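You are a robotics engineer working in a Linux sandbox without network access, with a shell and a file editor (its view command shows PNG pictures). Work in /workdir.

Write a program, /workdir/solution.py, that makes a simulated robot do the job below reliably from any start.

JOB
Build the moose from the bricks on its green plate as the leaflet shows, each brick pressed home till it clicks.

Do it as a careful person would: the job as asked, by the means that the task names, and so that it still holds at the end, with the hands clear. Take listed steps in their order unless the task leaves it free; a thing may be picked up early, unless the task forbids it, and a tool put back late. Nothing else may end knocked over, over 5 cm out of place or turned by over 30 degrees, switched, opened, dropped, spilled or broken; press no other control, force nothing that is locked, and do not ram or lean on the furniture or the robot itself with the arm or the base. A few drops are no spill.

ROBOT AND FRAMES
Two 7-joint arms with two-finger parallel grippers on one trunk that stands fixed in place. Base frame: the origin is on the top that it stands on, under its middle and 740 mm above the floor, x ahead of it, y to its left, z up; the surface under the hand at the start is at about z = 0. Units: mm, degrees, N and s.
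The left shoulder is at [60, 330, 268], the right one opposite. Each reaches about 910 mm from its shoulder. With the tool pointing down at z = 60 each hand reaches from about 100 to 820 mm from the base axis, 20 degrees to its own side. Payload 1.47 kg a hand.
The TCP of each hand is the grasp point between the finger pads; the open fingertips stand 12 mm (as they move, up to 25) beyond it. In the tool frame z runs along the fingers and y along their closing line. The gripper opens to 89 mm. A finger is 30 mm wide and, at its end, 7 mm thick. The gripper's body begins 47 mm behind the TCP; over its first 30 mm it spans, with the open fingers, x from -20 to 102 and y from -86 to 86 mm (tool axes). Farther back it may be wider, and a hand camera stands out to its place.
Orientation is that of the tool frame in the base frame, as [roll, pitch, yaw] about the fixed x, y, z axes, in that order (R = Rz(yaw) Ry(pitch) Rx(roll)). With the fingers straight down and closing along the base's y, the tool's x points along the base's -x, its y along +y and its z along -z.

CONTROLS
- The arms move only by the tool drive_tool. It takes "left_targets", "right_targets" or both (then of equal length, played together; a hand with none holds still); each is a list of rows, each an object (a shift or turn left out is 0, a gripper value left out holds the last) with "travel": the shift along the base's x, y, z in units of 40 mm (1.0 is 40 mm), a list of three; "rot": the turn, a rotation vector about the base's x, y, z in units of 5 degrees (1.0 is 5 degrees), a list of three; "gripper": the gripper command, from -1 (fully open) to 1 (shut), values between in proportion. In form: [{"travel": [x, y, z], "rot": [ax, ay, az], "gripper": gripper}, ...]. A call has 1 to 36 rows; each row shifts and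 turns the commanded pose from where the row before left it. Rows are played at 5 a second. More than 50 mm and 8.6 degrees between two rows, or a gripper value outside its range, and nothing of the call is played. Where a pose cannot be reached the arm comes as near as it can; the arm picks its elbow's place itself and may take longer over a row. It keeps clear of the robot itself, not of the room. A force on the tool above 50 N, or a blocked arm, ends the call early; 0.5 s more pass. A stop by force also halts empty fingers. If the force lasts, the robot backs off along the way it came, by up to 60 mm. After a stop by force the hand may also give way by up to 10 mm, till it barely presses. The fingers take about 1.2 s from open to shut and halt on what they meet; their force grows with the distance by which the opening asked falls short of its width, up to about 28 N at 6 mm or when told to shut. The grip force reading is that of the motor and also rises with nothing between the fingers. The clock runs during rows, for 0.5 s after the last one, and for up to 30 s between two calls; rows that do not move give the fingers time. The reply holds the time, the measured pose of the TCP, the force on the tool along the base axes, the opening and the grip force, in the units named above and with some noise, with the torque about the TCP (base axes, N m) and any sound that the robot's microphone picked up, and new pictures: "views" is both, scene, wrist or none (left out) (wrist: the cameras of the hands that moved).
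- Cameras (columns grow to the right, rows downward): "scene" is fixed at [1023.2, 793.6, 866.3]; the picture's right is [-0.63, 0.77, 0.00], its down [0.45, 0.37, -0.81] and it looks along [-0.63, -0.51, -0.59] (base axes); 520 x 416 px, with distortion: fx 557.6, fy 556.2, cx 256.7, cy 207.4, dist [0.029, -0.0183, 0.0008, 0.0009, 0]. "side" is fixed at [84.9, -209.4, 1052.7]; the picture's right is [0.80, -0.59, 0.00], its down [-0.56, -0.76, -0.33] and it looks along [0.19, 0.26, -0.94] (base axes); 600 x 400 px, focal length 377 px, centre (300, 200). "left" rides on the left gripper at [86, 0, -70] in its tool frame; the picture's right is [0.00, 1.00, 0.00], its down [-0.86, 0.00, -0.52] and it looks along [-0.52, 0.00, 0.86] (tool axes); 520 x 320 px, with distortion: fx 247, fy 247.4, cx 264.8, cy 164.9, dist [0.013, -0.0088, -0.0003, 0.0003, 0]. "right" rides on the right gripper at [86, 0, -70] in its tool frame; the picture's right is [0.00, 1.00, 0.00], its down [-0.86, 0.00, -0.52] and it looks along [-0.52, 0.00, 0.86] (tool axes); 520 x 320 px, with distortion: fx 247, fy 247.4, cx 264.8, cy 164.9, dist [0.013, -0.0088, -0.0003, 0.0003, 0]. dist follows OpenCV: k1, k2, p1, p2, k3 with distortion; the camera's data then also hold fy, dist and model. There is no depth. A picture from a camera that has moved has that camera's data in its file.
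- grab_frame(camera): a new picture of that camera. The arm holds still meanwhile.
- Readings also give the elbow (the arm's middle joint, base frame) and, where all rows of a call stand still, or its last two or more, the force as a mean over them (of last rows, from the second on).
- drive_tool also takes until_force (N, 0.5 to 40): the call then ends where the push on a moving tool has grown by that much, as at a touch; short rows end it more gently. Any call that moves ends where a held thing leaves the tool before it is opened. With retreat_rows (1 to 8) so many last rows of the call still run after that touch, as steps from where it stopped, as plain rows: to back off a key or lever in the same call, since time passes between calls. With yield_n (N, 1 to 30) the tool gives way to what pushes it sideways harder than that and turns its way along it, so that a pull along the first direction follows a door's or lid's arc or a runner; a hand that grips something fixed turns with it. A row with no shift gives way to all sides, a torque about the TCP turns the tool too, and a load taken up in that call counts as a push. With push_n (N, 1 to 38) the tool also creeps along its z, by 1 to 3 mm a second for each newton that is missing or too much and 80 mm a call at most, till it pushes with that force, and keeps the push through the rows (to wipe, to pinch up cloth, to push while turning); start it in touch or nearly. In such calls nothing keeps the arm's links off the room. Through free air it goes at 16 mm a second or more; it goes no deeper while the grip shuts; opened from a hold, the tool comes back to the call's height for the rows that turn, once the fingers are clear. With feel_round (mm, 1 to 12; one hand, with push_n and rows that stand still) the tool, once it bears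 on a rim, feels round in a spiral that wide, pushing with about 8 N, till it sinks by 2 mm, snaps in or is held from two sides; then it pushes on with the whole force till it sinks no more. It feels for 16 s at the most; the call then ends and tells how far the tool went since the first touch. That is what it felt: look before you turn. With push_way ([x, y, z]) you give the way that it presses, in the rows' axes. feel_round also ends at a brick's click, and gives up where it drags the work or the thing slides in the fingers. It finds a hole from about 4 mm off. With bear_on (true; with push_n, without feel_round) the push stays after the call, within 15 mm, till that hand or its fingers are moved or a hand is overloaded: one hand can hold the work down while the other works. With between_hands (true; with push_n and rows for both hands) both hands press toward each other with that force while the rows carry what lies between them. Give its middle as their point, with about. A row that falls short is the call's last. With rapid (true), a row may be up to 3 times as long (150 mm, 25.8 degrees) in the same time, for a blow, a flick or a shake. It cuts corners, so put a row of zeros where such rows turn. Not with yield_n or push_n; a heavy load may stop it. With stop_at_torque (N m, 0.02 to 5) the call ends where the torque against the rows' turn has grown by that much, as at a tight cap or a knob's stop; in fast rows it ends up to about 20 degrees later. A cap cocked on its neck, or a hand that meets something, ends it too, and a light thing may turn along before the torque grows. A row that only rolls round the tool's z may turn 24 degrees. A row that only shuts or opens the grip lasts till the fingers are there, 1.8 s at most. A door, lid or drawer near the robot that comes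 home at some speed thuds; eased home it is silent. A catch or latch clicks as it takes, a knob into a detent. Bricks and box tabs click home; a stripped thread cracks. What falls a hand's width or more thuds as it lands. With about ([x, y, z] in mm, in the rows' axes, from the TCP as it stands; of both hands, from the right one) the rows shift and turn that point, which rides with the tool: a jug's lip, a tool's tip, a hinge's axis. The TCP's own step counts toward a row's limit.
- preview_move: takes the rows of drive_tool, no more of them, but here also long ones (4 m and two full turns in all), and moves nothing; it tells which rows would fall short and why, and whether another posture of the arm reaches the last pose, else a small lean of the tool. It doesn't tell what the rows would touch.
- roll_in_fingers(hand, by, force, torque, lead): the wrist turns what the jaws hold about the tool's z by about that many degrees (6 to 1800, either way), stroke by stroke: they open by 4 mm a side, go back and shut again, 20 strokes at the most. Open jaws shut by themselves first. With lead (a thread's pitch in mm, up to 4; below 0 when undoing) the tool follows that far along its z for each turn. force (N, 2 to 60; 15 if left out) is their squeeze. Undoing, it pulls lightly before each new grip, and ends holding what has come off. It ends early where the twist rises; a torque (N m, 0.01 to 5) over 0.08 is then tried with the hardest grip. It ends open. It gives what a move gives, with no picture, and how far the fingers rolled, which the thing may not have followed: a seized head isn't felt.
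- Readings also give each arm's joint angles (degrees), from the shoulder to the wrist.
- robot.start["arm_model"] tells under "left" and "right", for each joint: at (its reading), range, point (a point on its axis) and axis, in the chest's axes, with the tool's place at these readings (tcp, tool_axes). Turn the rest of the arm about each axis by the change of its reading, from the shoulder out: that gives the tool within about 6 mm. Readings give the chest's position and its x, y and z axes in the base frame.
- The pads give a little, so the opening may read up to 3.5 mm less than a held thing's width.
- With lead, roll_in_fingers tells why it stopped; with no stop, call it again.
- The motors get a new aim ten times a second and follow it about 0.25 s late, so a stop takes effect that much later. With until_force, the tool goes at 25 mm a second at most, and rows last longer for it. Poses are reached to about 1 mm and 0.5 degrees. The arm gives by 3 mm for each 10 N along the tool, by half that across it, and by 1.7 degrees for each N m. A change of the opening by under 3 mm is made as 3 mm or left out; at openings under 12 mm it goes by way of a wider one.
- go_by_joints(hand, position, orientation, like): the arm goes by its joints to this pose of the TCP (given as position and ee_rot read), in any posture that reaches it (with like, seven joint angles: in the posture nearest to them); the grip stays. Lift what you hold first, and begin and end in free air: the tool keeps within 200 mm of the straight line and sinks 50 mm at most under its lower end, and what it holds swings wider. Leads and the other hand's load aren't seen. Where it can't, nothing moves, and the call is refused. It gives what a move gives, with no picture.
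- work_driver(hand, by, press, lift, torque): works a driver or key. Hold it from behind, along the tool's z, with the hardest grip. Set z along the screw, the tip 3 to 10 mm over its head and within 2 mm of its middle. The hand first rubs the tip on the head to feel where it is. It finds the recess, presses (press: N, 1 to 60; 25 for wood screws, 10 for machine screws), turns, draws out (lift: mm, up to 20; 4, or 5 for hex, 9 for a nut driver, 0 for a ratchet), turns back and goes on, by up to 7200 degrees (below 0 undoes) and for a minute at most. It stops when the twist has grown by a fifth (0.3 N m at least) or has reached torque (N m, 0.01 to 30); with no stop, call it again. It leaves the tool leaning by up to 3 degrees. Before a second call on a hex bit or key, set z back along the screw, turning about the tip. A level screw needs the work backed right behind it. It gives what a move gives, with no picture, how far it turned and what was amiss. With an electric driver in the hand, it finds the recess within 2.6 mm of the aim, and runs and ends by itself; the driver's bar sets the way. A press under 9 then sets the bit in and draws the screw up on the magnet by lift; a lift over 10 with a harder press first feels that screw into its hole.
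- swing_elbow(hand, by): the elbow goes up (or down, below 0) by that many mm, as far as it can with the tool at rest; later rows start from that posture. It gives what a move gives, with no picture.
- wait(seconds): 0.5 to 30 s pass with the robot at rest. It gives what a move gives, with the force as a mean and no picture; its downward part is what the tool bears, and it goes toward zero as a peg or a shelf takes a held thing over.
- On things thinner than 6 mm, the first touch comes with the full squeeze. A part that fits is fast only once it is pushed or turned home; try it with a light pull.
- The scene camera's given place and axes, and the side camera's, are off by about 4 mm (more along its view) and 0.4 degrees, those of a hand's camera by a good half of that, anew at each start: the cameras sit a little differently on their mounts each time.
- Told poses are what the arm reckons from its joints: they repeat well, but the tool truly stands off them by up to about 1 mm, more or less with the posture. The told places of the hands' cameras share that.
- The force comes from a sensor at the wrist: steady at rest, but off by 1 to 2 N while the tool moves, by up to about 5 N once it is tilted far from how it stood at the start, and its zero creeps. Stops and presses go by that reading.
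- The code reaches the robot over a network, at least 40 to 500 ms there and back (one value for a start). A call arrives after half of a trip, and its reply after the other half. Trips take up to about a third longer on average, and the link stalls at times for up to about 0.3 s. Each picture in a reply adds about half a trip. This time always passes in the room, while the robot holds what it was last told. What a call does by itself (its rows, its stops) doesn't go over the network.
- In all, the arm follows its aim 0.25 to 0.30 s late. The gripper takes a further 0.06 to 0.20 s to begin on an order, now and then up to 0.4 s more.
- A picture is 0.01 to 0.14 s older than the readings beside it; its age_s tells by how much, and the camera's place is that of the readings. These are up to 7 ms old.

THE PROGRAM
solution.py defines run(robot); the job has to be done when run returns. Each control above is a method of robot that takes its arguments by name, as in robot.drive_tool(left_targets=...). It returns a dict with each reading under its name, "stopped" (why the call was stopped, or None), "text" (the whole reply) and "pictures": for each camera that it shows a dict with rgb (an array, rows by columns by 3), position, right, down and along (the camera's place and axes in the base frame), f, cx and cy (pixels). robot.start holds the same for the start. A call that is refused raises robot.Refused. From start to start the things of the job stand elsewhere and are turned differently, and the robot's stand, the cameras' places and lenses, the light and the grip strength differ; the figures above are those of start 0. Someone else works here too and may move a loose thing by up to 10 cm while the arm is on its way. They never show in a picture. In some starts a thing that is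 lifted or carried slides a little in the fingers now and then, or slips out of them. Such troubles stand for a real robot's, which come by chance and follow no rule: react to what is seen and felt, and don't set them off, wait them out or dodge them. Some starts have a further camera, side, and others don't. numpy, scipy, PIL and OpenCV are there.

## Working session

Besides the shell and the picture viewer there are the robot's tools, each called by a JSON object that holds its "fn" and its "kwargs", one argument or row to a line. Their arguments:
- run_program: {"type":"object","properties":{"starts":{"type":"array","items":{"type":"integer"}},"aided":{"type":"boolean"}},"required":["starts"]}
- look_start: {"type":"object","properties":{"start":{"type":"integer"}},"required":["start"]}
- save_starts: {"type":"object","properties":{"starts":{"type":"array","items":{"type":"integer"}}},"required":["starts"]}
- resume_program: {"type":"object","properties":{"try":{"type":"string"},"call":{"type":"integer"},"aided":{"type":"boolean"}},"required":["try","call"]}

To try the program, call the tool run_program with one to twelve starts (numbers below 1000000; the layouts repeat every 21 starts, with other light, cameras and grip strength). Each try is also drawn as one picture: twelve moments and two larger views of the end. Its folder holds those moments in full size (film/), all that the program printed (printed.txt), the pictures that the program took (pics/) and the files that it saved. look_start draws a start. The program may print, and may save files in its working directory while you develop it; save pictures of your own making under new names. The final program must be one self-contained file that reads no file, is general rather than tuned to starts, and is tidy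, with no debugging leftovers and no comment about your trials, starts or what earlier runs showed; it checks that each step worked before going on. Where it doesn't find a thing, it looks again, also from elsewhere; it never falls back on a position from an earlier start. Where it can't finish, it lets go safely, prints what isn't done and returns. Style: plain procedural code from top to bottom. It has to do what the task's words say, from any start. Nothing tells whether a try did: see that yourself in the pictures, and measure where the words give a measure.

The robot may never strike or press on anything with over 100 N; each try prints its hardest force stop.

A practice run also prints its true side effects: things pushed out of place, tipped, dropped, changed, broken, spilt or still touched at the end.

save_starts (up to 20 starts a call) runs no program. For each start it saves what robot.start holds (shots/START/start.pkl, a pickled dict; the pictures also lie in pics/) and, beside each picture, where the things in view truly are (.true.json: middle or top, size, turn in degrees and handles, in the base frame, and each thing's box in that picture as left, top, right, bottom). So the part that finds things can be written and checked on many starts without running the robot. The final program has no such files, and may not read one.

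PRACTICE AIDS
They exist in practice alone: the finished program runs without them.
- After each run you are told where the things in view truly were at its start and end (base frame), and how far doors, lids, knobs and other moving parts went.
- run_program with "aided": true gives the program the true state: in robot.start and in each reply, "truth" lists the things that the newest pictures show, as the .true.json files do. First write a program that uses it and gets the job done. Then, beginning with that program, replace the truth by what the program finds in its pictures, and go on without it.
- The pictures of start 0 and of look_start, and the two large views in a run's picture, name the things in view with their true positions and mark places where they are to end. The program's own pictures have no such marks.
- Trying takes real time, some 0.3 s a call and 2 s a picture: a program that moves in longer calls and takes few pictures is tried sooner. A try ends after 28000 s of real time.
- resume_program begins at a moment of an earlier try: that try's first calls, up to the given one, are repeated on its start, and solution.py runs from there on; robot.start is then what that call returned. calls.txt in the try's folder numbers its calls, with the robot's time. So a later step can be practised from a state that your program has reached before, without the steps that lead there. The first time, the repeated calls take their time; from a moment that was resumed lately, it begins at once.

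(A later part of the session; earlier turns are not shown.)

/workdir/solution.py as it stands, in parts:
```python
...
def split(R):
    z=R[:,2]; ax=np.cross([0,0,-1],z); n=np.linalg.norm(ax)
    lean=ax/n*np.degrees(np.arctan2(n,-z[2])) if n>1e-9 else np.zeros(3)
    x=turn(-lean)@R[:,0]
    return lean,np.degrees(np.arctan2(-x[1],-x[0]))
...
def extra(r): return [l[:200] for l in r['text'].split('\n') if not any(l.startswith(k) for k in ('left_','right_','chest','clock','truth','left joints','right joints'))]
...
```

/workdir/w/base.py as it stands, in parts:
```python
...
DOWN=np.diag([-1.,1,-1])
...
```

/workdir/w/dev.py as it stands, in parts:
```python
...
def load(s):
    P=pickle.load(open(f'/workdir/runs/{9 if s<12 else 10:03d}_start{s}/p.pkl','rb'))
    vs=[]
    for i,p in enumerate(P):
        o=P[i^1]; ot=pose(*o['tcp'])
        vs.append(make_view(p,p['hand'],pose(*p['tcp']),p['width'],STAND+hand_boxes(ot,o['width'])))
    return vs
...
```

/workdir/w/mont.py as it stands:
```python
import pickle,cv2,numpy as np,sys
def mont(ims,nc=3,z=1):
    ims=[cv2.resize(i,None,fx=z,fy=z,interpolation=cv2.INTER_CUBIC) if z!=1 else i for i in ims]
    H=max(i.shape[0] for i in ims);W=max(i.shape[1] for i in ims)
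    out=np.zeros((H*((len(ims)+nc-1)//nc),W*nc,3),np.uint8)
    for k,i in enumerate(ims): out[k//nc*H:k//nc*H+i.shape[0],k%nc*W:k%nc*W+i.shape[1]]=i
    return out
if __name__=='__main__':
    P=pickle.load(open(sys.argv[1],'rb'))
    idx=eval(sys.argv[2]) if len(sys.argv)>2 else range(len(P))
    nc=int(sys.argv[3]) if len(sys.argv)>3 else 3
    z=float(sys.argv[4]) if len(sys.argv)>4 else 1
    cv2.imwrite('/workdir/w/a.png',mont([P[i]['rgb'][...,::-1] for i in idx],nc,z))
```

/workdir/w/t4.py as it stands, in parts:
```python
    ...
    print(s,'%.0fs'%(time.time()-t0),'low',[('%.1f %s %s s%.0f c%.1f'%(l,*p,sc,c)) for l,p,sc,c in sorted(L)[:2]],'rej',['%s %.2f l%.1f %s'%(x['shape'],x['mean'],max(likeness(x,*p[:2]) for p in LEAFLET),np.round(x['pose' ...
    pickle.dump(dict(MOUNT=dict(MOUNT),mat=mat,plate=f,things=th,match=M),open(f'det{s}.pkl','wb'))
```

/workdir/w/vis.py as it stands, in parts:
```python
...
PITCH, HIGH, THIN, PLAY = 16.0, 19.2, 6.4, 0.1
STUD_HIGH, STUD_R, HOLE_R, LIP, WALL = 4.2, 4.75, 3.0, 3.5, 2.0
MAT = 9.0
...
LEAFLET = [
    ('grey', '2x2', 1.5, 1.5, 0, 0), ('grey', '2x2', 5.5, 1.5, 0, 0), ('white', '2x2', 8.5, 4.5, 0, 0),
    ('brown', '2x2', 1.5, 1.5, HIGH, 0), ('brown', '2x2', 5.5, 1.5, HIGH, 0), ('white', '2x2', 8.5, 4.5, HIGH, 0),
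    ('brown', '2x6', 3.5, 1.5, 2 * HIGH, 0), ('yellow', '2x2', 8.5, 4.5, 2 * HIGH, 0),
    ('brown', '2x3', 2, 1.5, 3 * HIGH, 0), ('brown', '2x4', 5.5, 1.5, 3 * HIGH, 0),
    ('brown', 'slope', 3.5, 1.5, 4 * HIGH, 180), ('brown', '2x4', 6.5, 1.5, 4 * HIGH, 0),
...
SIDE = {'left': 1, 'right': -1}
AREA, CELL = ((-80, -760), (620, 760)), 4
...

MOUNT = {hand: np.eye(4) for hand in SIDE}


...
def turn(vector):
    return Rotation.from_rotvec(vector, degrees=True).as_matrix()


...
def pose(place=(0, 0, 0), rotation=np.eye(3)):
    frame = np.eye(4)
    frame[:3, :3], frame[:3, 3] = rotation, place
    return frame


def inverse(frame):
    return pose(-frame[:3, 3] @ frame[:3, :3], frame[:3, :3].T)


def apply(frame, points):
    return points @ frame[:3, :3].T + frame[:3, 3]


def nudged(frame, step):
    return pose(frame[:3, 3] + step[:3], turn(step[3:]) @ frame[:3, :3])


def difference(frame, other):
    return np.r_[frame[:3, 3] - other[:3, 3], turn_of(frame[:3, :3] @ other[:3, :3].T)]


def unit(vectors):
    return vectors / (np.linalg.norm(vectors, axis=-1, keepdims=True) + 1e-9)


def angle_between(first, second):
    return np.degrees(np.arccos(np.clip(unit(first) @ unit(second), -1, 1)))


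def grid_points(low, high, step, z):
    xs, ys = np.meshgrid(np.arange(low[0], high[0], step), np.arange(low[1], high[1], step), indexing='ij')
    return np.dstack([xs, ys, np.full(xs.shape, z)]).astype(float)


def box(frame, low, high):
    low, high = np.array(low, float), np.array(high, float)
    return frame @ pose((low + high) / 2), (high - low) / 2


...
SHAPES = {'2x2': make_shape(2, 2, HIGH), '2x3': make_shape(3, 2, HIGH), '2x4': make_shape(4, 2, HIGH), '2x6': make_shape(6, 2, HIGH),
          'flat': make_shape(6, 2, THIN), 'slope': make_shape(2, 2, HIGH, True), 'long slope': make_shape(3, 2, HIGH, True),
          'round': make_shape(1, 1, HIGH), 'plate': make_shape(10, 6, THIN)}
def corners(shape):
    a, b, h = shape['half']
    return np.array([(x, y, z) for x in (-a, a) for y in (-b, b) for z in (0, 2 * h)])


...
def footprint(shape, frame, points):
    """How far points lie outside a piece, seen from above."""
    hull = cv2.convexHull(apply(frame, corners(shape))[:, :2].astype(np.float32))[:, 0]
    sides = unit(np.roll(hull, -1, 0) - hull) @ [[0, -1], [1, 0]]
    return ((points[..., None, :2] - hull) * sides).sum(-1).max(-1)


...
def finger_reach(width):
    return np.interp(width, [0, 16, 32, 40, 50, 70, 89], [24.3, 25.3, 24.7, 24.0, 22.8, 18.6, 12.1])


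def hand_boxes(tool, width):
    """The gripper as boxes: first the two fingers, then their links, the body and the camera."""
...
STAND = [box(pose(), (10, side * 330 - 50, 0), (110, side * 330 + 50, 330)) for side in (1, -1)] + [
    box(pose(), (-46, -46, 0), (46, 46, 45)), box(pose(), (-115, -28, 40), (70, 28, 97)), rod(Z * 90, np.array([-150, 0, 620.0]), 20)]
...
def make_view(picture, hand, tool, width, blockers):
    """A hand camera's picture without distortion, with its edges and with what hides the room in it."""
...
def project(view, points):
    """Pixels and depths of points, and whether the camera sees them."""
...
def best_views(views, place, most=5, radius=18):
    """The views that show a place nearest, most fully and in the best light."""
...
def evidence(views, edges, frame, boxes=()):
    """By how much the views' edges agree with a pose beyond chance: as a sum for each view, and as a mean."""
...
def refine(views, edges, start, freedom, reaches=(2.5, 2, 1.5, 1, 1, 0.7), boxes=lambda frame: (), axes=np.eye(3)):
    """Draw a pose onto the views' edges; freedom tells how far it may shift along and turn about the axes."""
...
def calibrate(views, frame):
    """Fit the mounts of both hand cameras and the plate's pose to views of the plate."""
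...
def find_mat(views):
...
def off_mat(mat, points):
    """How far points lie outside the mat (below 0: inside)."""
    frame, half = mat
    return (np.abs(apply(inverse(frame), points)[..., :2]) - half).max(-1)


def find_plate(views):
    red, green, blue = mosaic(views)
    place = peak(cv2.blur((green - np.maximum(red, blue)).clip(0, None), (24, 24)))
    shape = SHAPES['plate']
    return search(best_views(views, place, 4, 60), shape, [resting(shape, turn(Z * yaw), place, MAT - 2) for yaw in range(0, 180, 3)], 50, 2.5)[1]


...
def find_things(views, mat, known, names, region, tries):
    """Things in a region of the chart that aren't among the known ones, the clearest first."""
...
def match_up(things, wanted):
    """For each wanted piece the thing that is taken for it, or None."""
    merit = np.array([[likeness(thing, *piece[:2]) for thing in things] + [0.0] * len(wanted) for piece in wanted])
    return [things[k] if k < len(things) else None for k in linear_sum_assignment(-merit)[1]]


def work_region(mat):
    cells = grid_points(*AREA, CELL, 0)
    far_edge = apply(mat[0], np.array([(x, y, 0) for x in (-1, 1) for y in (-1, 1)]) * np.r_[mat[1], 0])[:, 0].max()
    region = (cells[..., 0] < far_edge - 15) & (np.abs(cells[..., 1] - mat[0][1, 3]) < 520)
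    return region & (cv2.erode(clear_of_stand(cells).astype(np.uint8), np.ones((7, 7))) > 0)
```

```bash
cd /workdir/w; python3 - <<'E'
from dev import *
for s in range(21):
    d=pickle.load(open(f'det{s}.pkl','rb')); p=d['plate']; m=d['mat']
    c=apply(p,corners(SHAPES['plate']))
    near=[]
    for pc,x in zip(LEAFLET,d['match']):
        sh=SHAPES[pc[1]]; fr=x['options'][pc[1]]['pose']
        g=footprint(SHAPES['plate'],p,apply(fr,corners(sh))).min()
        if g<45: near.append(f"{LEAFLET.index(pc)}:{g:.0f}")
    print(s,np.round(p[:3,3]),'yaw %.0f tilt %.1f'%(np.degrees(np.arctan2(p[1,0],p[0,0])),angle_between(p[:3,2],Z)),'off %.0f'%off_mat(m,c).max(),'mat',np.round(m[0][:2,3]),np.round(m[1]),near)
E
grep -n "preview\|short" -r ../runs/007_start1/printed.txt ../runs/008_start1/printed.txt | cut -c1-420 | head -8
```

```text
0 [ 163. -139.    7.] yaw 114 tilt 4.9 off 115 mat [366.  46.] [165. 425.] ['1:39']
1 [ 298. -123.    9.] yaw 92 tilt 0.7 off -95 mat [ 320. -120.] [167. 427.] ['12:29']
2 [302.  24.   9.] yaw 93 tilt 0.6 off -45 mat [370. -22.] [165. 425.] ['7:31', '18:21']
3 [347. 128.   9.] yaw 91 tilt 0.5 off -92 mat [370. 132.] [165. 423.] ['3:33', '4:26', '16:30']
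4 [318.  68.   9.] yaw 169 tilt 0.1 off -25 mat [370.  30.] [165. 425.] []
5 [310. -84.   9.] yaw 2 tilt 0.3 off -23 mat [370. -70.] [165. 425.] ['3:20', '5:38', '12:35']
6 [ 347. -143.    9.] yaw 91 tilt 0.1 off -97 mat [ 368. -140.] [427. 167.] ['1:31', '5:38', '8:30', '15:32']
7 [349.  26.   9.] yaw 92 tilt 0.0 off -94 mat [370.  30.] [165. 425.] ['0:32', '1:36', '4:21']
8 [349. -23.   9.] yaw 91 tilt 0.2 off -94 mat [370. -18.] [165. 425.] ['3:15']
9 [348. -74.   9.] yaw 91 tilt 0.1 off -93 mat [370. -70.] [165. 425.] ['5:41', '8:29']
10 [298. -23.   9.] yaw 91 tilt 0.6 off -95 mat [320. -22.] [167. 425.] ['5:27', '7:34']
11 [270.  21.   9.] yaw 111 tilt 0.5 off -44 mat [320. -22.] [167. 425.] ['4:23', '17:25']
12 [349. -22.   9.] yaw 91 tilt 0.4 off -94 mat [370. -18.] [165. 425.] ['4:35', '7:26']
13 [348. -73.   9.] yaw 92 tilt 0.4 off -93 mat [370. -70.] [165. 425.] ['4:27', '16:38']
14 [348.  27.   9.] yaw 92 tilt 0.2 off -93 mat [370.  30.] [165. 425.] ['1:33', '3:33']
15 [ 197. -115.    9.] yaw 6 tilt 5.8 off 93 mat [370. -70.] [165. 425.] ['0:20', '4:21', '11:37', '16:29']
16 [ 298. -223.    9.] yaw 91 tilt 0.3 off -95 mat [ 320. -220.] [167. 427.] ['3:41', '4:39']
17 [348. 127.   9.] yaw 92 tilt 0.5 off -93 mat [370. 130.] [165. 425.] ['2:31', '16:21']
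18 [325. -49.   9.] yaw 110 tilt 0.3 off -48 mat [370. -70.] [165. 425.] ['9:39']
19 [321. -91.   9.] yaw 45 tilt 0.2 off -26 mat [370. -70.] [165. 425.] []
20 [300.  37.   9.] yaw 4 tilt 0.3 off -11 mat [370.   6.] [425. 165.] ['1:32', '3:24', '6:7']
../runs/007_start1/printed.txt:3:{'left': ((340, 80, 220), 0, 0), 'right': ([400, -480, 220], -90, 0)} right hand would fall short: row 11 (row 11: joint 2, 7 at its end (1 is at the shoulder); short by 11.0 mm and 5.0 degrees; another posture of the arm reaches the last pose)
../runs/007_start1/printed.txt:6:{'left': ((400, 480, 220), 180, 0), 'right': ([400, -480, 220], -180, 0)} right hand would fall short: row 1, 2, 3, 4, 5, 6, 7, 8, 9, 10, 11, 12, 13, 14, 15, 16, 17, 18, 19, 20, 21, 22 (row 1: the arm would meet the robot's body; short by 9.0 mm and 4.0 degrees; another posture of the arm reaches the last pose)
../runs/007_start1/printed.txt:7:{'left': ((400, 250, 220), 180, 0), 'right': ([400, -250, 220], -180, 0)} right hand would fall short: row 1, 2, 3, 4, 5, 6, 7, 8, 9, 10, 11, 12, 13, 14, 15, 16, 17, 18, 19, 20, 21, 22 (row 1: the arm would meet the robot's body; short by 5.0 mm and 5.0 degrees; another posture of the arm reaches the last pose)
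../runs/007_start1/printed.txt:8:{'left': ((230, 150, 220), 180, 0), 'right': ([230, -150, 220], -180, 0)} right hand would fall short: row 1, 2, 3, 4, 5, 6, 7, 8, 9, 10, 11, 12, 13, 14, 15, 16, 17, 18, 19, 20, 21, 22 (row 1: the arm would meet the robot's body; short by 4.0 mm and 5.0 degrees; another posture of the arm reaches the last pose)
../runs/007_start1/printed.txt:9:{'left': ((110, 140, 220), 180, 0), 'right': ([110, -140, 220], -180, 0)} right hand would fall short: row 1, 2, 3, 4, 5, 6, 7, 8, 9, 10, 11, 12, 13, 14, 15, 16, 17, 18, 19, 20, 21, 22 (row 1: the arm would meet the robot's body; short by 6.0 mm and 5.0 degrees; another posture of the arm reaches the last pose)
../runs/007_start1/printed.txt:10:{'left': ((230, 150, 220), 180, 0), 'right': ([230, -150, 220], -180, 0)} right hand would fall short: row 1, 2, 3, 4, 5, 6, 7, 8, 9, 10, 11, 12, 13, 14, 15, 16, 17, 18, 19, 20, 21, 22 (row 1: the arm would meet the robot's body; short by 4.0 mm and 5.0 degrees; another posture of the arm reaches the last pose)
../runs/007_start1/printed.txt:11:{'left': ((330, 330, 220), 180, 0), 'right': ([330, -330, 220], -180, 0)} right hand would fall short: row 1, 2, 3, 4, 5, 6, 7, 8, 9, 10, 11, 12, 13, 14, 15, 16, 17, 18, 19, 20, 21, 22 (row 1: the arm would meet the robot's body; short by 6.0 mm and 4.0 degrees; another posture of the arm reaches the last pose)
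../runs/007_start1/printed.txt:12:{'left': ((220, 540, 220), 180, 0), 'right': ([220, -540, 220], -180, 0)} right hand would fall short: row 1, 2, 3, 4, 5, 6, 7, 8, 9, 10, 11, 12, 13, 14, 15, 16, 17, 18, 19, 20, 21, 22 (row 1: the arm would meet the robot's body; short by 9.0 mm and 3.0 degrees; another posture of the arm reaches the last pose)
```

```bash
cd /workdir/w; cat > mot.py <<'E'


# ---------------------------------------------------------------- the arms

def order(control, **arguments):
    NOW['reading'] = getattr(NOW['robot'], control)(**arguments)
    return NOW['reading']


def tool_of(hand):
    reading = NOW['reading']
    return pose(reading[hand + '_position'], Rotation.from_euler('xyz', reading[hand + '_ee_rot'], degrees=True).as_matrix())


def width_of(hand):
    return NOW['reading'][hand + '_grip_width']


def other_hand(hand):
    return 'left' if hand == 'right' else 'right'


def hanging(place, yaw):
    return pose(place, turn(Z * yaw) @ DOWN)


def backed(frame, by):
    return frame @ pose(-Z * by)


def raised(frame, by):
    return pose(Z * by) @ frame


def posture(hand, frame):
    """The wrist's distance and azimuth from the shoulder, the tool's height, its twist against the arm and its lean."""
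    wrist = apply(frame, -WRIST * Z) - (SHOULDER[0], SHOULDER[1] * SIDE[hand], 0)
    azimuth = np.degrees(np.arctan2(wrist[1], wrist[0]))
    lean = unit(np.cross(-Z, frame[:3, 2])) * angle_between(-Z, frame[:3, 2])
    ahead = turn(-lean) @ frame[:3, 0]
    twist = (np.degrees(np.arctan2(ahead[1], ahead[0])) - azimuth + 180) % 360 - 180
    return np.r_[np.hypot(wrist[0], wrist[1]), azimuth, frame[2, 3], twist, lean]


def from_posture(hand, values):
    distance, azimuth, height, twist = values[:4]
    rotation = turn(values[4:]) @ turn(Z * (twist + azimuth + 180)) @ DOWN
    wrist = turn(Z * azimuth) @ X * distance + (SHOULDER[0], SHOULDER[1] * SIDE[hand], 0)
    return pose(np.r_[wrist[:2] + WRIST * rotation[:2, 2], height], rotation)


def between(hand, start, end, step=46, swing=8):
    """Poses from after start to end, swinging about the shoulder and never across the wrist's stop."""
    first = posture(hand, start)
    change = posture(hand, end) - first
    if abs(change[3]) > 345:
        change[3] -= 360 * np.sign(change[3])
    trial = [from_posture(hand, first + change * part) for part in np.linspace(0, 1, 9)]
    steps = np.array([difference(b, a) for a, b in zip(trial, trial[1:])])
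    count = int(8 * max(np.linalg.norm(steps[:, :3], axis=1).max() / step, np.linalg.norm(steps[:, 3:], axis=1).max() / swing)) + 1
    return [from_posture(hand, first + change * (k + 1) / count) for k in range(count)]


def rows_through(hand, frames, **pace):
    poses = [tool_of(hand)]
    for frame in frames:
        poses += between(hand, poses[-1], frame, **pace)
    steps = [difference(b, a) for a, b in zip(poses, poses[1:])]
    return [{'travel': (step[:3] / 40).tolist(), 'rot': (step[3:] / 5).tolist()} for step in steps]


def in_reach(hand, frames):
    rows = rows_through(hand, frames, step=130, swing=35)
    try:
        return 'every row is in reach' in NOW['robot'].preview_move(**{hand + '_targets': rows})['text']
    except NOW['robot'].Refused:
        return False


def drive(hand, frames, width=None, step=46, **options):
    """Move the tool through poses; tells whether it got to the last."""
    rows = rows_through(hand, frames, step=step)
    if width is not None:
        rows[0]['gripper'] = 1 - 2 * width / OPEN
    for first in range(0, len(rows), 36):
        if order('drive_tool', **{hand + '_targets': rows[first:first + 36]}, **options)['stopped']:
            note('  stopped', hand, NOW['reading']['stopped'][:110], np.round(difference(tool_of(hand), frames[-1]), 1))  #dev
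            return False
    miss = difference(tool_of(hand), frames[-1])
    if np.linalg.norm(miss[:3]) > 5: note('  missed', hand, np.round(miss, 1), heard())  #dev
    return np.linalg.norm(miss[:3]) < 5 and np.linalg.norm(miss[3:]) < 3


def home_in(hand, frame, within=0.35):
    """Correct the tool's place till it lies on a pose."""
    for _ in range(4):
        if np.linalg.norm(difference(tool_of(hand), frame)[:3]) < within:
            break
        drive(hand, [frame])


def set_width(hand, width):
    order('drive_tool', **{hand + '_targets': [{'gripper': 1 - 2 * width / OPEN}, {}]})


def rest_pose(hand):
    return hanging((REST[0], REST[1] * SIDE[hand], REST[2]), 60 * SIDE[hand] + 180)


def go_by_joints(hand, frame):
    """Take a pose with the elbow up and in line with the hand."""
    _, azimuth, _, twist = posture(hand, frame)[:4]
    try:
        order('go_by_joints', hand=hand, position=frame[:3, 3].tolist(),
              orientation=Rotation.from_matrix(frame[:3, :3]).as_euler('xyz', degrees=True).tolist(),
              like=[-SIDE[hand] * azimuth, -15, 0, 125, 0, 70, SIDE[hand] * twist])
    except NOW['robot'].Refused:
        return False
    return True


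def snapshot(hand):
    other = other_hand(hand)
    blockers = STAND + hand_boxes(tool_of(other), width_of(other))
    view = make_view(NOW['reading']['pictures'][hand], hand, tool_of(hand), width_of(hand), blockers)
    keep(view, hand, blockers)  #dev
    return view


def look(hand):
    order('drive_tool', **{hand + '_targets': [{}]}, views='wrist')
    return snapshot(hand)


# ---------------------------------------------------------------- keeping clear

def shape_boxes(name, frame, studs=STUD_HIGH, grow=0.0):
    a, b, h = SHAPES[name]['half'] + grow
    top = 2 * h - grow + studs
    if SHAPES[name]['sloped']:
        return [box(frame, (-a, -b, -grow), (PITCH - a, b, top)), box(frame, (-a, -b, -grow), (a, b, LIP + grow))] + [
            box(frame @ pose((a, 0, LIP + grow), turn(Y * np.degrees(np.arctan2(HIGH - LIP, 2 * a - PITCH)))),
                (-np.hypot(HIGH - LIP, 2 * a - PITCH), -b, -LIP), (0, b, 0))]
    if name == 'round':
        return [box(frame @ pose(rotation=turn(Z * yaw)), (-0.87 * a, -0.5 * a, -grow), (0.87 * a, 0.5 * a, top)) for yaw in (0, 60, 120)]
    return [box(frame, (-a, -b, -grow), (a, b, top))]


def seat(piece):
    """Where a piece of the leaflet belongs, in the plate's frame."""
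    _, _, column, row, height, yaw = piece
    return pose(((column - 4.5) * PITCH, (row - 2.5) * PITCH, THIN + height), turn(Z * yaw))


def model_boxes(plate, built, **sizes):
    return shape_boxes('plate', plate, **sizes) + [part for piece in built for part in shape_boxes(piece[1], plate @ seat(piece), **sizes)]


def ground_boxes():
    frame, half = SCENE['mat']
    return [box(pose(), (-60, -900, -50), (900, 900, 0)), box(frame, (*-half, 0), (*half, MAT))]


def obstacles(without=None):
    """All that stands on the table, as boxes."""
    leaflet = box(pose((far_edge(SCENE['mat']), SCENE['mat'][0][1, 3], 0), turn(Y * 25)), (0, -330, 0), (60, 330, 310))
    loose = [part for thing in SCENE['loose'] if thing is not without for part in shape_boxes(thing['shape'], thing['pose'])]
    return STAND + [leaflet] + loose + model_boxes(SCENE['plate'], SCENE['built'])


def gaps(boxes, others):
    """The gap from each box to the nearest of the others (below 0: they overlap), by separating axes."""
    first, first_half = map(np.array, zip(*boxes))
    second, second_half = map(np.array, zip(*others))
    apart = first[:, None, :3, 3] - second[:, :3, 3]
    outside = np.linalg.norm((np.abs(np.einsum('nmi,mij->nmj', apart, second[:, :3, :3])) - second_half).clip(0), axis=-1)
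    n, m = np.nonzero(outside - np.linalg.norm(first_half, axis=1)[:, None] < FAR)
    one, two = first[n, :3, :3].transpose(0, 2, 1), second[m, :3, :3].transpose(0, 2, 1)
    axes = np.concatenate([one, two, unit(np.cross(one[:, :, None], two[:, None]).reshape(-1, 9, 3))], 1)
    spans = np.abs(axes @ one.transpose(0, 2, 1)) @ first_half[n, :, None] + np.abs(axes @ two.transpose(0, 2, 1)) @ second_half[m, :, None]
    separation = np.where(np.linalg.norm(axes, axis=-1) > 0.5, (np.abs(axes @ apart[n, m, :, None]) - spans)[..., 0], -np.inf).max(1)
    nearest = np.full(len(first), float(FAR))
    np.minimum.at(nearest, n, separation)
    return nearest


def carried_boxes(tool, width, load):
    return hand_boxes(tool, width) + (shape_boxes(load['shape'], tool @ load['grip']) if load else [])


def route(hand, start, end, width, load, others):
    """Poses that lead from start to end as low as the things on the table allow, or None."""
    way = [start] + between(hand, start, end, 35, 16)
    others = others + ground_boxes()
    heights = []
    for frame in way[1:-1]:
        trials = (z for z in np.arange(min(start[2, 3], end[2, 3], LOW), 330, 15)
                  if gaps(carried_boxes(raised(frame, z - frame[2, 3]), width, load), others).min() > 16)
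        heights.append(next(trials, None))
    if None in heights:
        return None
    heights = np.array([start[2, 3], *heights, end[2, 3]])
    needed = np.r_[0, heights[1:-1], 0]
    heights = np.maximum.reduce([heights, np.roll(needed, 1), np.roll(needed, -1)])
    heights = np.minimum(np.maximum.accumulate(heights), np.maximum.accumulate(heights[::-1])[::-1])
    bends = [k for k in range(len(way)) if k in (0, len(way) - 1) or np.ptp(heights[k - 1:k + 2]) > 0.1]
    frames = [raised(way[k], heights[k] - way[k][2, 3]) for k in bends] + [end]
    return [frame for before, frame in zip([start] + frames, frames) if np.abs(difference(frame, before)).max() > 0.1] or [end]


def travel(hand, end, width=None):
    """Bring the hand and what it holds to a pose, with the other hand out of the way."""
    load = SCENE['load'].get(hand)
    frames = route(hand, tool_of(hand), end, width_of(hand) if width is None else width, load, obstacles())
    return frames is not None and in_reach(hand, frames) and drive(hand, frames, width)


def park(hand):
    """Bring a hand to its place of rest and set its elbow."""
    rest = rest_pose(hand)
    if np.linalg.norm(tool_of(hand)[:3, 3] - rest[:3, 3]) > 20:
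        twist = np.clip(posture(hand, tool_of(hand))[3], -90, 90)
        rest = rest @ pose(rotation=turn(Z * (posture(hand, rest)[3] - twist)))
        if not travel(hand, rest):
            drive(hand, [raised(tool_of(hand), 300 - tool_of(hand)[2, 3])])
        go_by_joints(hand, rest)
E
python3 - <<'E'
import re
s=open('/workdir/w/vis.py').read()
s=s.replace("""MOUNT = {hand: np.eye(4) for hand in SIDE}
""","""DOWN = np.diag([-1.0, 1, -1])
OPEN, WRIST, SHOULDER, REST, LOW, FAR = 88.7, 200, (60, 330), (230, 620, 280), 70, 30

MOUNT = {hand: np.eye(4) for hand in SIDE}
NOW = {}
SCENE = {}
""")
s=s.replace("""def work_region(mat):
    cells = grid_points(*AREA, CELL, 0)
    far_edge = apply(mat[0], np.array([(x, y, 0) for x in (-1, 1) for y in (-1, 1)]) * np.r_[mat[1], 0])[:, 0].max()
    region = (cells[..., 0] < far_edge - 15)""","""def far_edge(mat):
    return apply(mat[0], np.array([(x, y, 0) for x in (-1, 1) for y in (-1, 1)]) * np.r_[mat[1], 0])[:, 0].max()


def work_region(mat):
    cells = grid_points(*AREA, CELL, 0)
    region = (cells[..., 0] < far_edge(mat) - 15)""")
open('/workdir/w/vis.py','w').write(s)
E
python3 - <<'E'
import sys; sys.path.insert(0,'/workdir/w')
from dev import *
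ims=[]
for s in (2,16,3,10):
    vs=load(s); d=pickle.load(open(f'/workdir/w/det{s}.pkl','rb')); MOUNT.update(d['MOUNT']); m=d['mat']
    fr=pose((far_edge(m),m[0][1,3],0),turn(Y*25))
    pts=np.array([(0,y,z) for y in np.arange(-330,331,10) for z in (0,100,200,310)]+[(0,y,z) for y in (-330,-210,210,330) for z in range(0,310,10)],float)
    for k in (8,9):
        v=vs[k]; im=v['rgb'][...,::-1].astype(np.uint8).copy()
        px,_,seen=project(v,apply(fr,pts))
        for u in px[seen]: cv2.circle(im,tuple(map(int,u)),1,(255,0,255),-1)
        ims.append(im)
cv2.imwrite('/workdir/w/a.png',np.vstack([np.hstack(ims[i:i+2]) for i in range(0,8,2)]))
E
```

```text
(no output)
```

View /workdir/w/a.png

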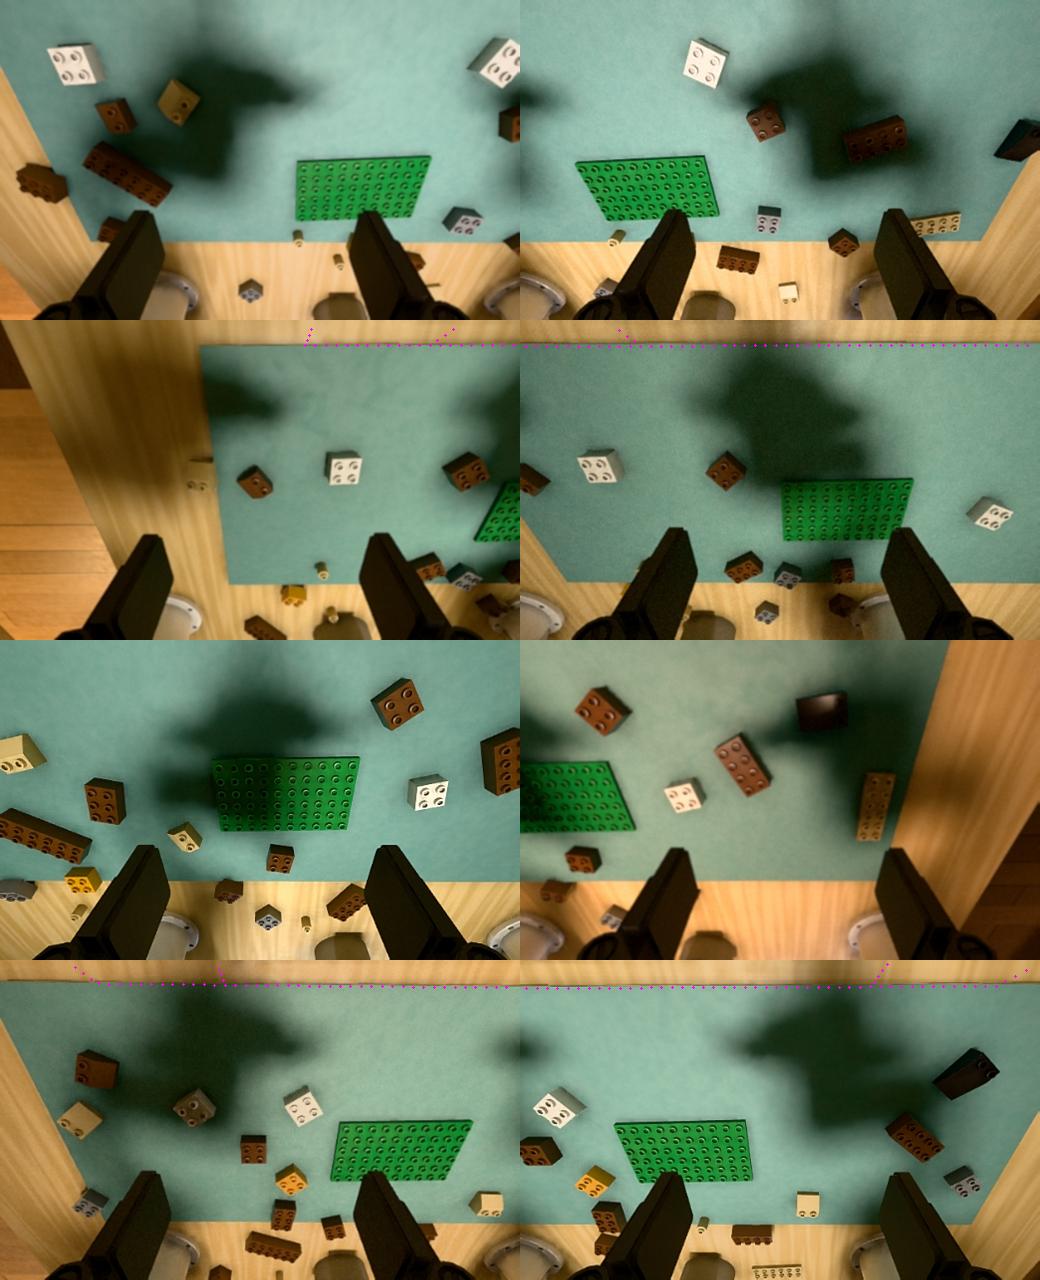

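```bash
cd /workdir/w; cat > main.py <<'E'


# ---------------------------------------------------------------- looking over the table

def survey():
    """Pictures of the whole table, by both hands at once."""
    views = []
    for x, y, yaw in SURVEY:
        rows = {hand: rows_through(hand, [hanging((x, y * side, 200), yaw * side)]) for hand, side in SIDE.items()}
        count = max(map(len, rows.values())) + 1
        for first in range(0, count, 36):
            order('drive_tool', **{hand + '_targets': (rows[hand] + [{}] * count)[first:min(first + 36, count)] for hand in SIDE},
                  views='wrist' if first + 36 >= count else 'none')
        views += [snapshot(hand) for hand in SIDE]
    return views


def look_from(hand, place, twist, height):
    """A picture of a place from above, with the camera turned by twist from the arm's line; None if out of reach."""
    values = posture(hand, hanging(place + Z * height, 0))
    values[3] = twist
    if not within_reach(hand, from_posture(hand, values)):
        return None
    park(other_hand(hand))
    return look(hand) if travel(hand, from_posture(hand, values)) else None


def model_edges(built):
    parts = [SHAPES['plate']['edges']]
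    for piece in built:
        frame, edges = seat(piece), SHAPES[piece[1]]['edges']
        parts.append(np.c_[apply(frame, edges[:, :3]), (edges[:, 3:12].reshape(-1, 3) @ frame[:3, :3].T).reshape(-1, 9), edges[:, 12:]])
    return np.concatenate(parts)


def levelled(plate):
    """A plate whose middle is well on the mat lies flat on it."""
    if off_mat(SCENE['mat'], plate[:3, 3]) > -25:
        return plate
    return pose(np.r_[plate[:2, 3], MAT], turn(Z * np.degrees(np.arctan2(plate[1, 0], plate[0, 0]))))


def fit_model(views, start, built, hiding=()):
    """The pose of the plate with these pieces on it, and how well the views bear it out."""
    edges = model_edges(built)

    def boxes(frame):
        return model_boxes(frame, built, studs=0, grow=-0.5) + list(hiding)

    frame = refine(views, edges, levelled(start), [6, 6, 0.7, 0.2, 0.2, 6], (4, 3, 2, 1.5, 1, 1, 0.7), boxes)
    return frame, evidence(views, edges, frame, boxes(frame))[1]


def gauge(views, plate):
    """Calibrate the cameras on the plate, and take their height from the ground that it lies on."""
    plate = calibrate(views, plate)
    flat = off_mat(SCENE['mat'], plate[:3, 3]) < 0
    error = plate[2, 3] - MAT if flat else apply(plate, corners(SHAPES['plate']))[:, 2].min()
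    for hand in SIDE:
        MOUNT[hand] = MOUNT[hand] @ pose(error * np.array([0, -0.514, 0.857]))
    return raised(plate, -error)


def take_stock():
    """Find the mat, the plate and the loose pieces."""
    for hand, side in SIDE.items():
        drive(hand, [raised(tool_of(hand), 330 - tool_of(hand)[2, 3])])
    for hand, side in SIDE.items():
        go_by_joints(hand, hanging((350, 480 * side, 300), 90 * side))
    views = survey()
    SCENE.update(mat=find_mat(views), loose=[], built=[], load={})
    plate = find_plate(views)
    near = [view for hand in SIDE for view in best_views([view for view in views if view['hand'] == hand], plate[:3, 3], 6, 60)]
    SCENE['plate'] = gauge(near, plate)
    for hand in SIDE:
        close = [look_from(hand, SCENE['plate'][:3, 3], twist * SIDE[hand], height) for twist, height in ((-130, 90), (-45, 130), (45, 90), (130, 130))]
        near += [view for view in close if view]
    park(hand)
    SCENE['plate'] = gauge(near, SCENE['plate'])
    SCENE['mat'] = find_mat(views)
    known = [{'shape': 'plate', 'pose': SCENE['plate']}]
    SCENE['loose'] = find_things(views + near[12:], SCENE['mat'], known, NAMES, work_region(SCENE['mat']), 40)
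    SCENE['loose'] = [thing for thing in sort_out() if thing]


def sort_out():
    """Decide which loose thing is which of the pieces still to be built."""
    wanted = LEAFLET[len(SCENE['built']):]
    things = match_up(SCENE['loose'], wanted)
    for piece, thing in zip(wanted, things):
        if thing:
            thing.update(shape=piece[1], pose=thing['options'][piece[1]]['pose'])
    return things


# ---------------------------------------------------------------- choosing grips

def within_reach(hand, tool):
    distance, _, _, twist = posture(hand, tool)[:4]
    return 170 < distance < 670 and abs(twist) < 160


def effort(hand, tool):
    distance, azimuth, _, twist = posture(hand, tool)[:4]
    return ((distance - 400) / 150) ** 2 + (twist / 110) ** 4 + (azimuth / 70) ** 2


def room(tool, span, opening, others):
    """The least gap that the hand keeps on its way in to a pose and as it shuts."""
    boxes = hand_boxes(tool, span)[:2] + hand_boxes(tool, opening) + hand_boxes(backed(tool, 35), opening) + hand_boxes(backed(tool, LOOK), opening)
    found = gaps(boxes, others)
    return min(found[:2].min(), found[2:4].min(), found[4:].min() - 3)


def building_grips(piece):
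    """The tool's poses in a piece's frame from which it can be pressed on."""
    name = piece[1]
    shape = SHAPES[name]
    slide = {'2x4': -8, 'slope': -3, 'long slope': -4}.get(name, 0)
    tips = 4.8 if name == 'flat' else 7
    return [hanging((slide, 0, tips + finger_reach(2 * shape['half'][1])), yaw) for yaw in range(0, 360, {'round': 30, '2x2': 90}.get(name, 180))]


def spins(name):
    return [pose(rotation=turn(Z * yaw)) for yaw in range(0, 360, SHAPES[name]['repeat'] or 30)]


def building_plans(thing, piece):
    """Ways to take a thing straight to its seat, the easiest first."""
    name, plans = piece[1], []
    span = 2 * SHAPES[name]['half'][1]
    if thing['pose'][2, 2] < 0.8:
        return plans
    others = obstacles(thing)
    for grip in building_grips(piece):
        end = SCENE['plate'] @ seat(piece) @ grip
        end_room = gaps(hand_boxes(end, span + 7), others).min()
        for spin in spins(name) * int(end_room > -0.5):
            start = thing['pose'] @ spin @ grip
            hands = [hand for hand in SIDE if within_reach(hand, start) and within_reach(hand, end)]
            start_room, opening = max((min(room(start, span, span + more, others), 5), span + more) for more in (8, 14)) if hands else (0, 0)
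            for hand in hands * int(start_room > 1.5):
                cost = effort(hand, start) + effort(hand, end) - 0.5 * start_room - 0.5 * min(end_room, 2)
                cost += abs(posture(hand, start)[3] - posture(hand, end)[3]) / 200 + (hand != SCENE.get('hand')) * 0.3
                plans.append({'hand': hand, 'grip': spin @ grip, 'span': span, 'opening': opening, 'end': end, 'cost': cost, 'spin': spin})
    return sorted(plans, key=lambda plan: plan['cost'])


def feasible(plan, thing):
    """Whether the arm can follow a plan from where it stands."""
    hand, start = plan['hand'], thing['pose'] @ plan['grip']
    above, over = backed(start, LOOK), raised(plan['end'], HOVER)
    load = {'shape': thing['shape'], 'grip': inverse(plan['grip'])}
    park(other_hand(hand))
    there = route(hand, tool_of(hand), above, plan['opening'], None, obstacles())
    onward = route(hand, backed(start, LIFT), over, plan['span'], load, obstacles(thing))
    return bool(there and onward) and in_reach(hand, there + [start, backed(start, LIFT)] + onward + [plan['end']])


# ---------------------------------------------------------------- handling

def refit(thing, views):
    """A loose thing's pose by close views, and how well they bear it out."""
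    shape, frame = SHAPES[thing['shape']], thing['pose']
    gap = off_mat(SCENE['mat'], frame[:3, 3])
    level = abs(gap) > shape['radius'] + 5 or angle_between(frame[:3, 2], Z) < 4
    if level and frame[2, 2] > 0.8:
        frame = pose(np.r_[frame[:2, 3], MAT * (gap < 0)], turn(Z * np.degrees(np.arctan2(frame[1, 0], frame[0, 0]))))
    frame = refine(views, shape['edges'], frame, [5, 5, 0.5, 0.2, 0.2, 10] if level else [4, 4, 2, 4, 4, 8], (4, 3, 2, 1.5, 1, 1, 0.7))
    return frame, evidence(views, shape['edges'], frame)[1]


def pick(plan, thing):
    """Take a loose thing as planned; tells whether the hand holds it."""
    hand = plan['hand']
    if not travel(hand, backed(thing['pose'] @ plan['grip'], LOOK), plan['opening']):
        return False
    frame, mean = refit(thing, [look(hand)])
    note('  refit', np.round(difference(frame, thing['pose']), 1), 'mean %.2f' % mean, against(thing['shape'], frame))  #dev
    if mean < 0.1:
        return False
    thing['pose'] = thing['options'][thing['shape']]['pose'] = frame
    start = frame @ plan['grip']
    drive(hand, [backed(start, 24)])
    if drive(hand, [start], step=5, until_force=4):
        home_in(hand, start, 0.6)
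        order('drive_tool', **{hand + '_targets': [{'gripper': 1 - 2 * max(plan['span'] - 8, 0) / OPEN}] + [{}] * 3})
        note('  shut', width_of(hand), NOW['reading'][hand + '_gripper_force'], NOW['reading'][hand + '_contact_force'])  #dev
        if abs(width_of(hand) - plan['span'] + 1) < 2.5:
            SCENE['loose'] = [other for other in SCENE['loose'] if other is not thing]
            SCENE['load'][hand] = dict(thing, grip=squared(inverse(tool_of(hand)) @ frame, inverse(plan['grip'])), span=plan['span'])
            return drive(hand, [backed(start, LIFT)], step=25)
        set_width(hand, plan['opening'])
    drive(hand, [backed(tool_of(hand), 40)])
    return False


def squared(seen, planned):
    """The pads centre a piece and square it; along them it stays where it was."""
    change = difference(seen, planned)
    return nudged(planned, change * [1, 0, 1, 0, 1, 0])


def fit_load(view, load):
    """The held piece's pose in the tool's frame, and how well the view bears it out."""
    edges, tool = SHAPES[load['shape']]['edges'], view['tool']
    frame = refine([view], edges, tool @ load['grip'], [3, 1, 0.7, 0.3, 2, 0.3], (2, 1.5, 1, 1, 0.7), axes=tool[:3, :3])
    return inverse(tool) @ frame, evidence([view], edges, frame)[1]


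def sidestep(piece):
    """The way, in the plate's frame, that leads a piece away from a neighbour in its own layer."""
    for other in SCENE['built']:
        apart = seat(piece)[:3, 3] - seat(other)[:3, 3]
        if abs(apart[1]) + abs(apart[2]) < 1 and abs(apart[0]) < SHAPES[piece[1]]['half'][0] + SHAPES[other[1]]['half'][0] + 1:
            return unit(apart)
    return np.zeros(3)


def clicked():
    return 'click' in NOW['reading']['text']


def press_on(plan, piece):
    """Carry the held piece to its seat and press it home."""
    hand = plan['hand']
    load = SCENE['load'][hand]
    load['grip'] = load['grip'] @ plan['spin']
    if not travel(hand, SCENE['plate'] @ raised(seat(piece), HOVER) @ inverse(load['grip'])):
        return False
    view = look(hand)
    grip, held = fit_load(view, load)
    plate, mean = fit_model([view], SCENE['plate'], SCENE['built'], shape_boxes(load['shape'], view['tool'] @ grip, grow=0.5))
    note('  load', np.round(difference(grip, load['grip']), 1), '%.2f' % held, 'plate', np.round(difference(plate, SCENE['plate']), 1), '%.2f' % mean, against('plate', plate))  #dev
    SCENE['plate'], load['grip'] = plate, grip

    def tool_at(height, aside=0.0):
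        return plate @ pose(Z * height + aside * sidestep(piece)) @ seat(piece) @ inverse(grip)

    if sidestep(piece).any():
        drive(hand, [tool_at(HOVER - 3, 2)])
        drive(hand, [tool_at(8, 2)], step=5, until_force=3)
    drive(hand, [tool_at(8)], step=10)
    home_in(hand, tool_at(8))
    checkpoint('press', plan=plan, piece=piece)  #dev
    order('drive_tool', **{hand + '_targets': [{}] * 5}, push_n=25, feel_round=3)
    note('  press', np.round(difference(tool_of(hand), tool_at(0)), 1), NOW['reading'][hand + '_contact_force'], heard())  #dev
    home = clicked()
    set_width(hand, load['span'] + 7)
    del SCENE['load'][hand]
    drive(hand, [tool_at(45)], step=20)
    plate, mean = fit_model([look(hand)], SCENE['plate'], SCENE['built'] + [piece])
    note('  after', np.round(difference(plate, SCENE['plate']), 1), '%.2f' % mean, against('plate', plate))  #dev
    SCENE['plate'] = plate
    return home


def build(piece):
    for _ in range(3):
        thing = sort_out()[0]
        plan = next((plan for plan in building_plans(thing, piece)[:6] if feasible(plan, thing)), None)
        note(len(SCENE['built']), piece[:2], np.round(thing['pose'][:3, 3]), plan and (plan['hand'], round(plan['cost'], 1), plan['opening']), NOW['reading']['clock'])  #dev
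        if plan is None:
            return False
        SCENE['hand'] = plan['hand']
        if pick(plan, thing):
            return press_on(plan, piece)
    return False


def run(robot):
    NOW.update(robot=robot, reading=robot.start)
    if not resume():  #dev
        take_stock()
    for piece in LEAFLET[len(SCENE['built']):]:
        checkpoint('step')  #dev
        if not build(piece):
            print('Not done:', piece)
            break
        SCENE['built'].append(piece)
    for hand in SIDE:
        park(hand)
E
python3 - <<'E'
s=open('/workdir/w/vis.py').read()
s=s.replace("""
MOUNT = {hand""","""LOOK, LIFT, HOVER = 70, 40, 30
SURVEY = [(330, 520, 90), (330, 330, 90), (310, 160, 90), (400, 140, 10), (410, 150, 180), (410, 470, 180), (270, 530, 180),
          (100, 570, 180), (330, 520, -90), (330, 320, -90), (300, 120, -120), (270, 140, 180), (120, 130, 180), (120, 150, 135)]
NAMES = sorted({piece[1] for piece in LEAFLET})

MOUNT = {hand""")
open('/workdir/w/vis.py','w').write(s)
E
cat > hook.py <<'E'


# ---- dev hook
import pickle as _pk, os as _os, glob as _gl, time as _tm
_T0 = _tm.time()
_N = {'view': 0, 'cp': 0}
np.set_printoptions(suppress=True, linewidth=200)
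def note(*a):
    print(*[str(x).replace('  ', ' ').replace('  ', ' ') if isinstance(x, np.ndarray) else x for x in a], flush=True)
def heard():
    return [l[:260] for l in NOW['reading']['text'].split('\n') if not any(l.startswith(k) for k in ('left_', 'right_', 'chest', 'clock', 'truth', 'left joints', 'right joints'))]
def keep(view, hand, blockers):
    _os.makedirs('v', exist_ok=True)
    r = NOW['reading']
    if 'truth' in r: NOW['truth'] = r['truth']
    _pk.dump(dict(pic=r['pictures'][hand], hand=hand, tool=view['tool'], width=width_of(hand), blockers=blockers, MOUNT=dict(MOUNT), SCENE=SCENE, clock=r['clock'], truth=r.get('truth')), open('v/%03d.pkl' % _N['view'], 'wb'))
    _N['view'] += 1
def against(name, frame):
    tag = 'v%d' % (_N['view'] - 1)
    T = NOW.get('truth')
    if not T: return tag
    c = apply(frame, Z * (SHAPES[name]['height'] + STUD_HIGH) / 2)
    T = [t for t in T if ('base plate' in t['name']) == (name == 'plate')]
    if not T: return tag
    t = min(T, key=lambda t: np.linalg.norm(t['centre'] - c))
    if np.linalg.norm(t['centre'] - c) > 15: return tag
    return tag + ' err %s %.1f' % (np.round(c - t['centre'], 1).tolist(), (np.degrees(np.arctan2(frame[1, 0], frame[0, 0])) - t['yaw'] + 45) % 90 - 45)
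def checkpoint(tag, **more):
    _os.makedirs('cp', exist_ok=True)
    _pk.dump(dict(tag=tag, MOUNT=dict(MOUNT), SCENE=SCENE, more=more, clock=NOW['reading']['clock']), open('cp/%07.1f_%s%d.pkl' % (NOW['reading']['clock'], tag, len(SCENE['built'])), 'wb'))
def resume():
    if NOW['reading']['clock'] < 1: return False
    c = _pk.load(open(open('/workdir/w/resume.txt').read().strip(), 'rb'))
    MOUNT.update(c['MOUNT']); SCENE.update(c['SCENE']); NOW['more'] = c['more']
    note('resumed', c['tag'], c['clock'], NOW['reading']['clock'])
    return True
E
cat > mk.sh <<'E'
#!/bin/bash
# dev build: mk.sh [extra.py]
cd /workdir/w; cat vis.py mot.py main.py hook.py $1 > ../solution.py; python3 -m pyflakes ../solution.py 2>/dev/null; python3 -c "import ast;ast.parse(open('/workdir/solution.py').read())"
E
chmod +x mk.sh; ./mk.sh; cd ..; python3 - <<'E'
import solution as S, numpy as np, pickle, time
from solution import *
d=pickle.load(open('w/det4.pkl','rb'))
d=pickle.load(open('w/det12.pkl','rb'))
SCENE.update(mat=d['mat'],plate=d['plate'],loose=d['things'],built=[],load={})
SCENE['loose']=[t for t in sort_out() if t]
for piece in LEAFLET:
    t0=time.time(); th=sort_out()[0]; P=building_plans(th,piece); t1=time.time()
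    r=None
    if P:
        p=P[0]; st=th['pose']@p['grip']
        r=route(p['hand'],backed(st,LIFT),raised(p['end'],HOVER),p['span'],{'shape':th['shape'],'grip':inverse(p['grip'])},obstacles(th))
    print(piece[:2],np.round(th['pose'][:2,3]),len(P),P and (P[0]['hand'],round(P[0]['cost'],1),P[0]['opening']),r and [int(f[2,3]) for f in r],'%.2f %.2f'%(t1-t0,time.time()-t1))
    SCENE['loose']=[t for t in SCENE['loose'] if t is not th]; SCENE['built'].append(piece)
E
```

```text
('grey', '2x2') [123. 197.] 12 ('right', np.float64(-0.5), np.float64(45.8)) [84, 84, 76, 76] 0.03 0.01
('grey', '2x2') [ 189. -271.] 0 [] None 0.04 0.00
('white', '2x2') [ 461. -221.] 12 ('right', np.float64(-2.3), np.float64(45.8)) [79, 100, 100, 77] 0.03 0.01
('brown', '2x2') [389. 166.] 28 ('left', np.float64(-1.9), np.float64(45.8)) [80, 100, 100, 95] 0.05 0.01
('brown', '2x2') [245. -34.] 28 ('right', np.float64(-1.7), np.float64(45.8)) [85, 85, 100, 100, 96] 0.04 0.01
('white', '2x2') [410. 320.] 12 ('left', np.float64(-2.4), np.float64(45.8)) [85, 85, 100, 100, 96] 0.03 0.01
('brown', '2x6') [275. 356.] 2 ('left', np.float64(-0.8), np.float64(45.8)) [79, 85, 85, 115, 115, 115] 0.01 0.02
('yellow', '2x2') [256.  25.] 32 ('left', np.float64(-1.7), np.float64(45.8)) [115, 115, 116] 0.05 0.01
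('brown', '2x3') [214. 129.] 8 ('right', np.float64(-1.0), np.float64(45.8)) [100, 130, 130, 134] 0.01 0.01
('brown', '2x4') [ 217. -102.] 8 ('right', np.float64(-0.7), np.float64(45.8)) [80, 85, 145, 145, 134] 0.01 0.01
('brown', 'slope') [426. 415.] 1 ('left', np.float64(1.1), np.float64(45.8)) [73, 85, 85, 145, 145, 153] 0.00 0.01
('brown', '2x4') [ 360. -250.] 8 ('right', np.float64(-1.7), np.float64(45.8)) [78, 85, 145, 160, 175, 175, 153] 0.01 0.02
('brown', '2x2') [191. 394.] 0 [] None 0.01 0.00
('black', 'long slope') [ 409. -335.] 2 ('right', np.float64(-1.3), np.float64(45.8)) [79, 115, 145, 175, 190, 190, 173] 0.01 0.02
('beige', 'flat') [ 276. -279.] 6 ('right', np.float64(-0.3), np.float64(45.8)) [76, 85, 145, 145, 175, 190, 190, 190] 0.01 0.02
('beige', 'slope') [ 357. -406.] 1 ('right', np.float64(1.0), np.float64(45.8)) [78, 100, 100, 160, 190, 190, 198] 0.00 0.02
('beige', 'slope') [397. 253.] 2 ('left', np.float64(-1.2), np.float64(45.8)) [81, 85, 160, 175, 190, 190, 198] 0.01 0.02
('beige', 'round') [160. 129.] 210 ('right', np.float64(-1.0), np.float64(29.8)) [71, 130, 145, 190, 190, 220, 220, 218] 0.33 0.02
('beige', 'round') [133.  48.] 157 ('right', np.float64(-1.3), np.float64(23.8)) [72, 130, 160, 220, 220, 218] 0.33 0.02
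```

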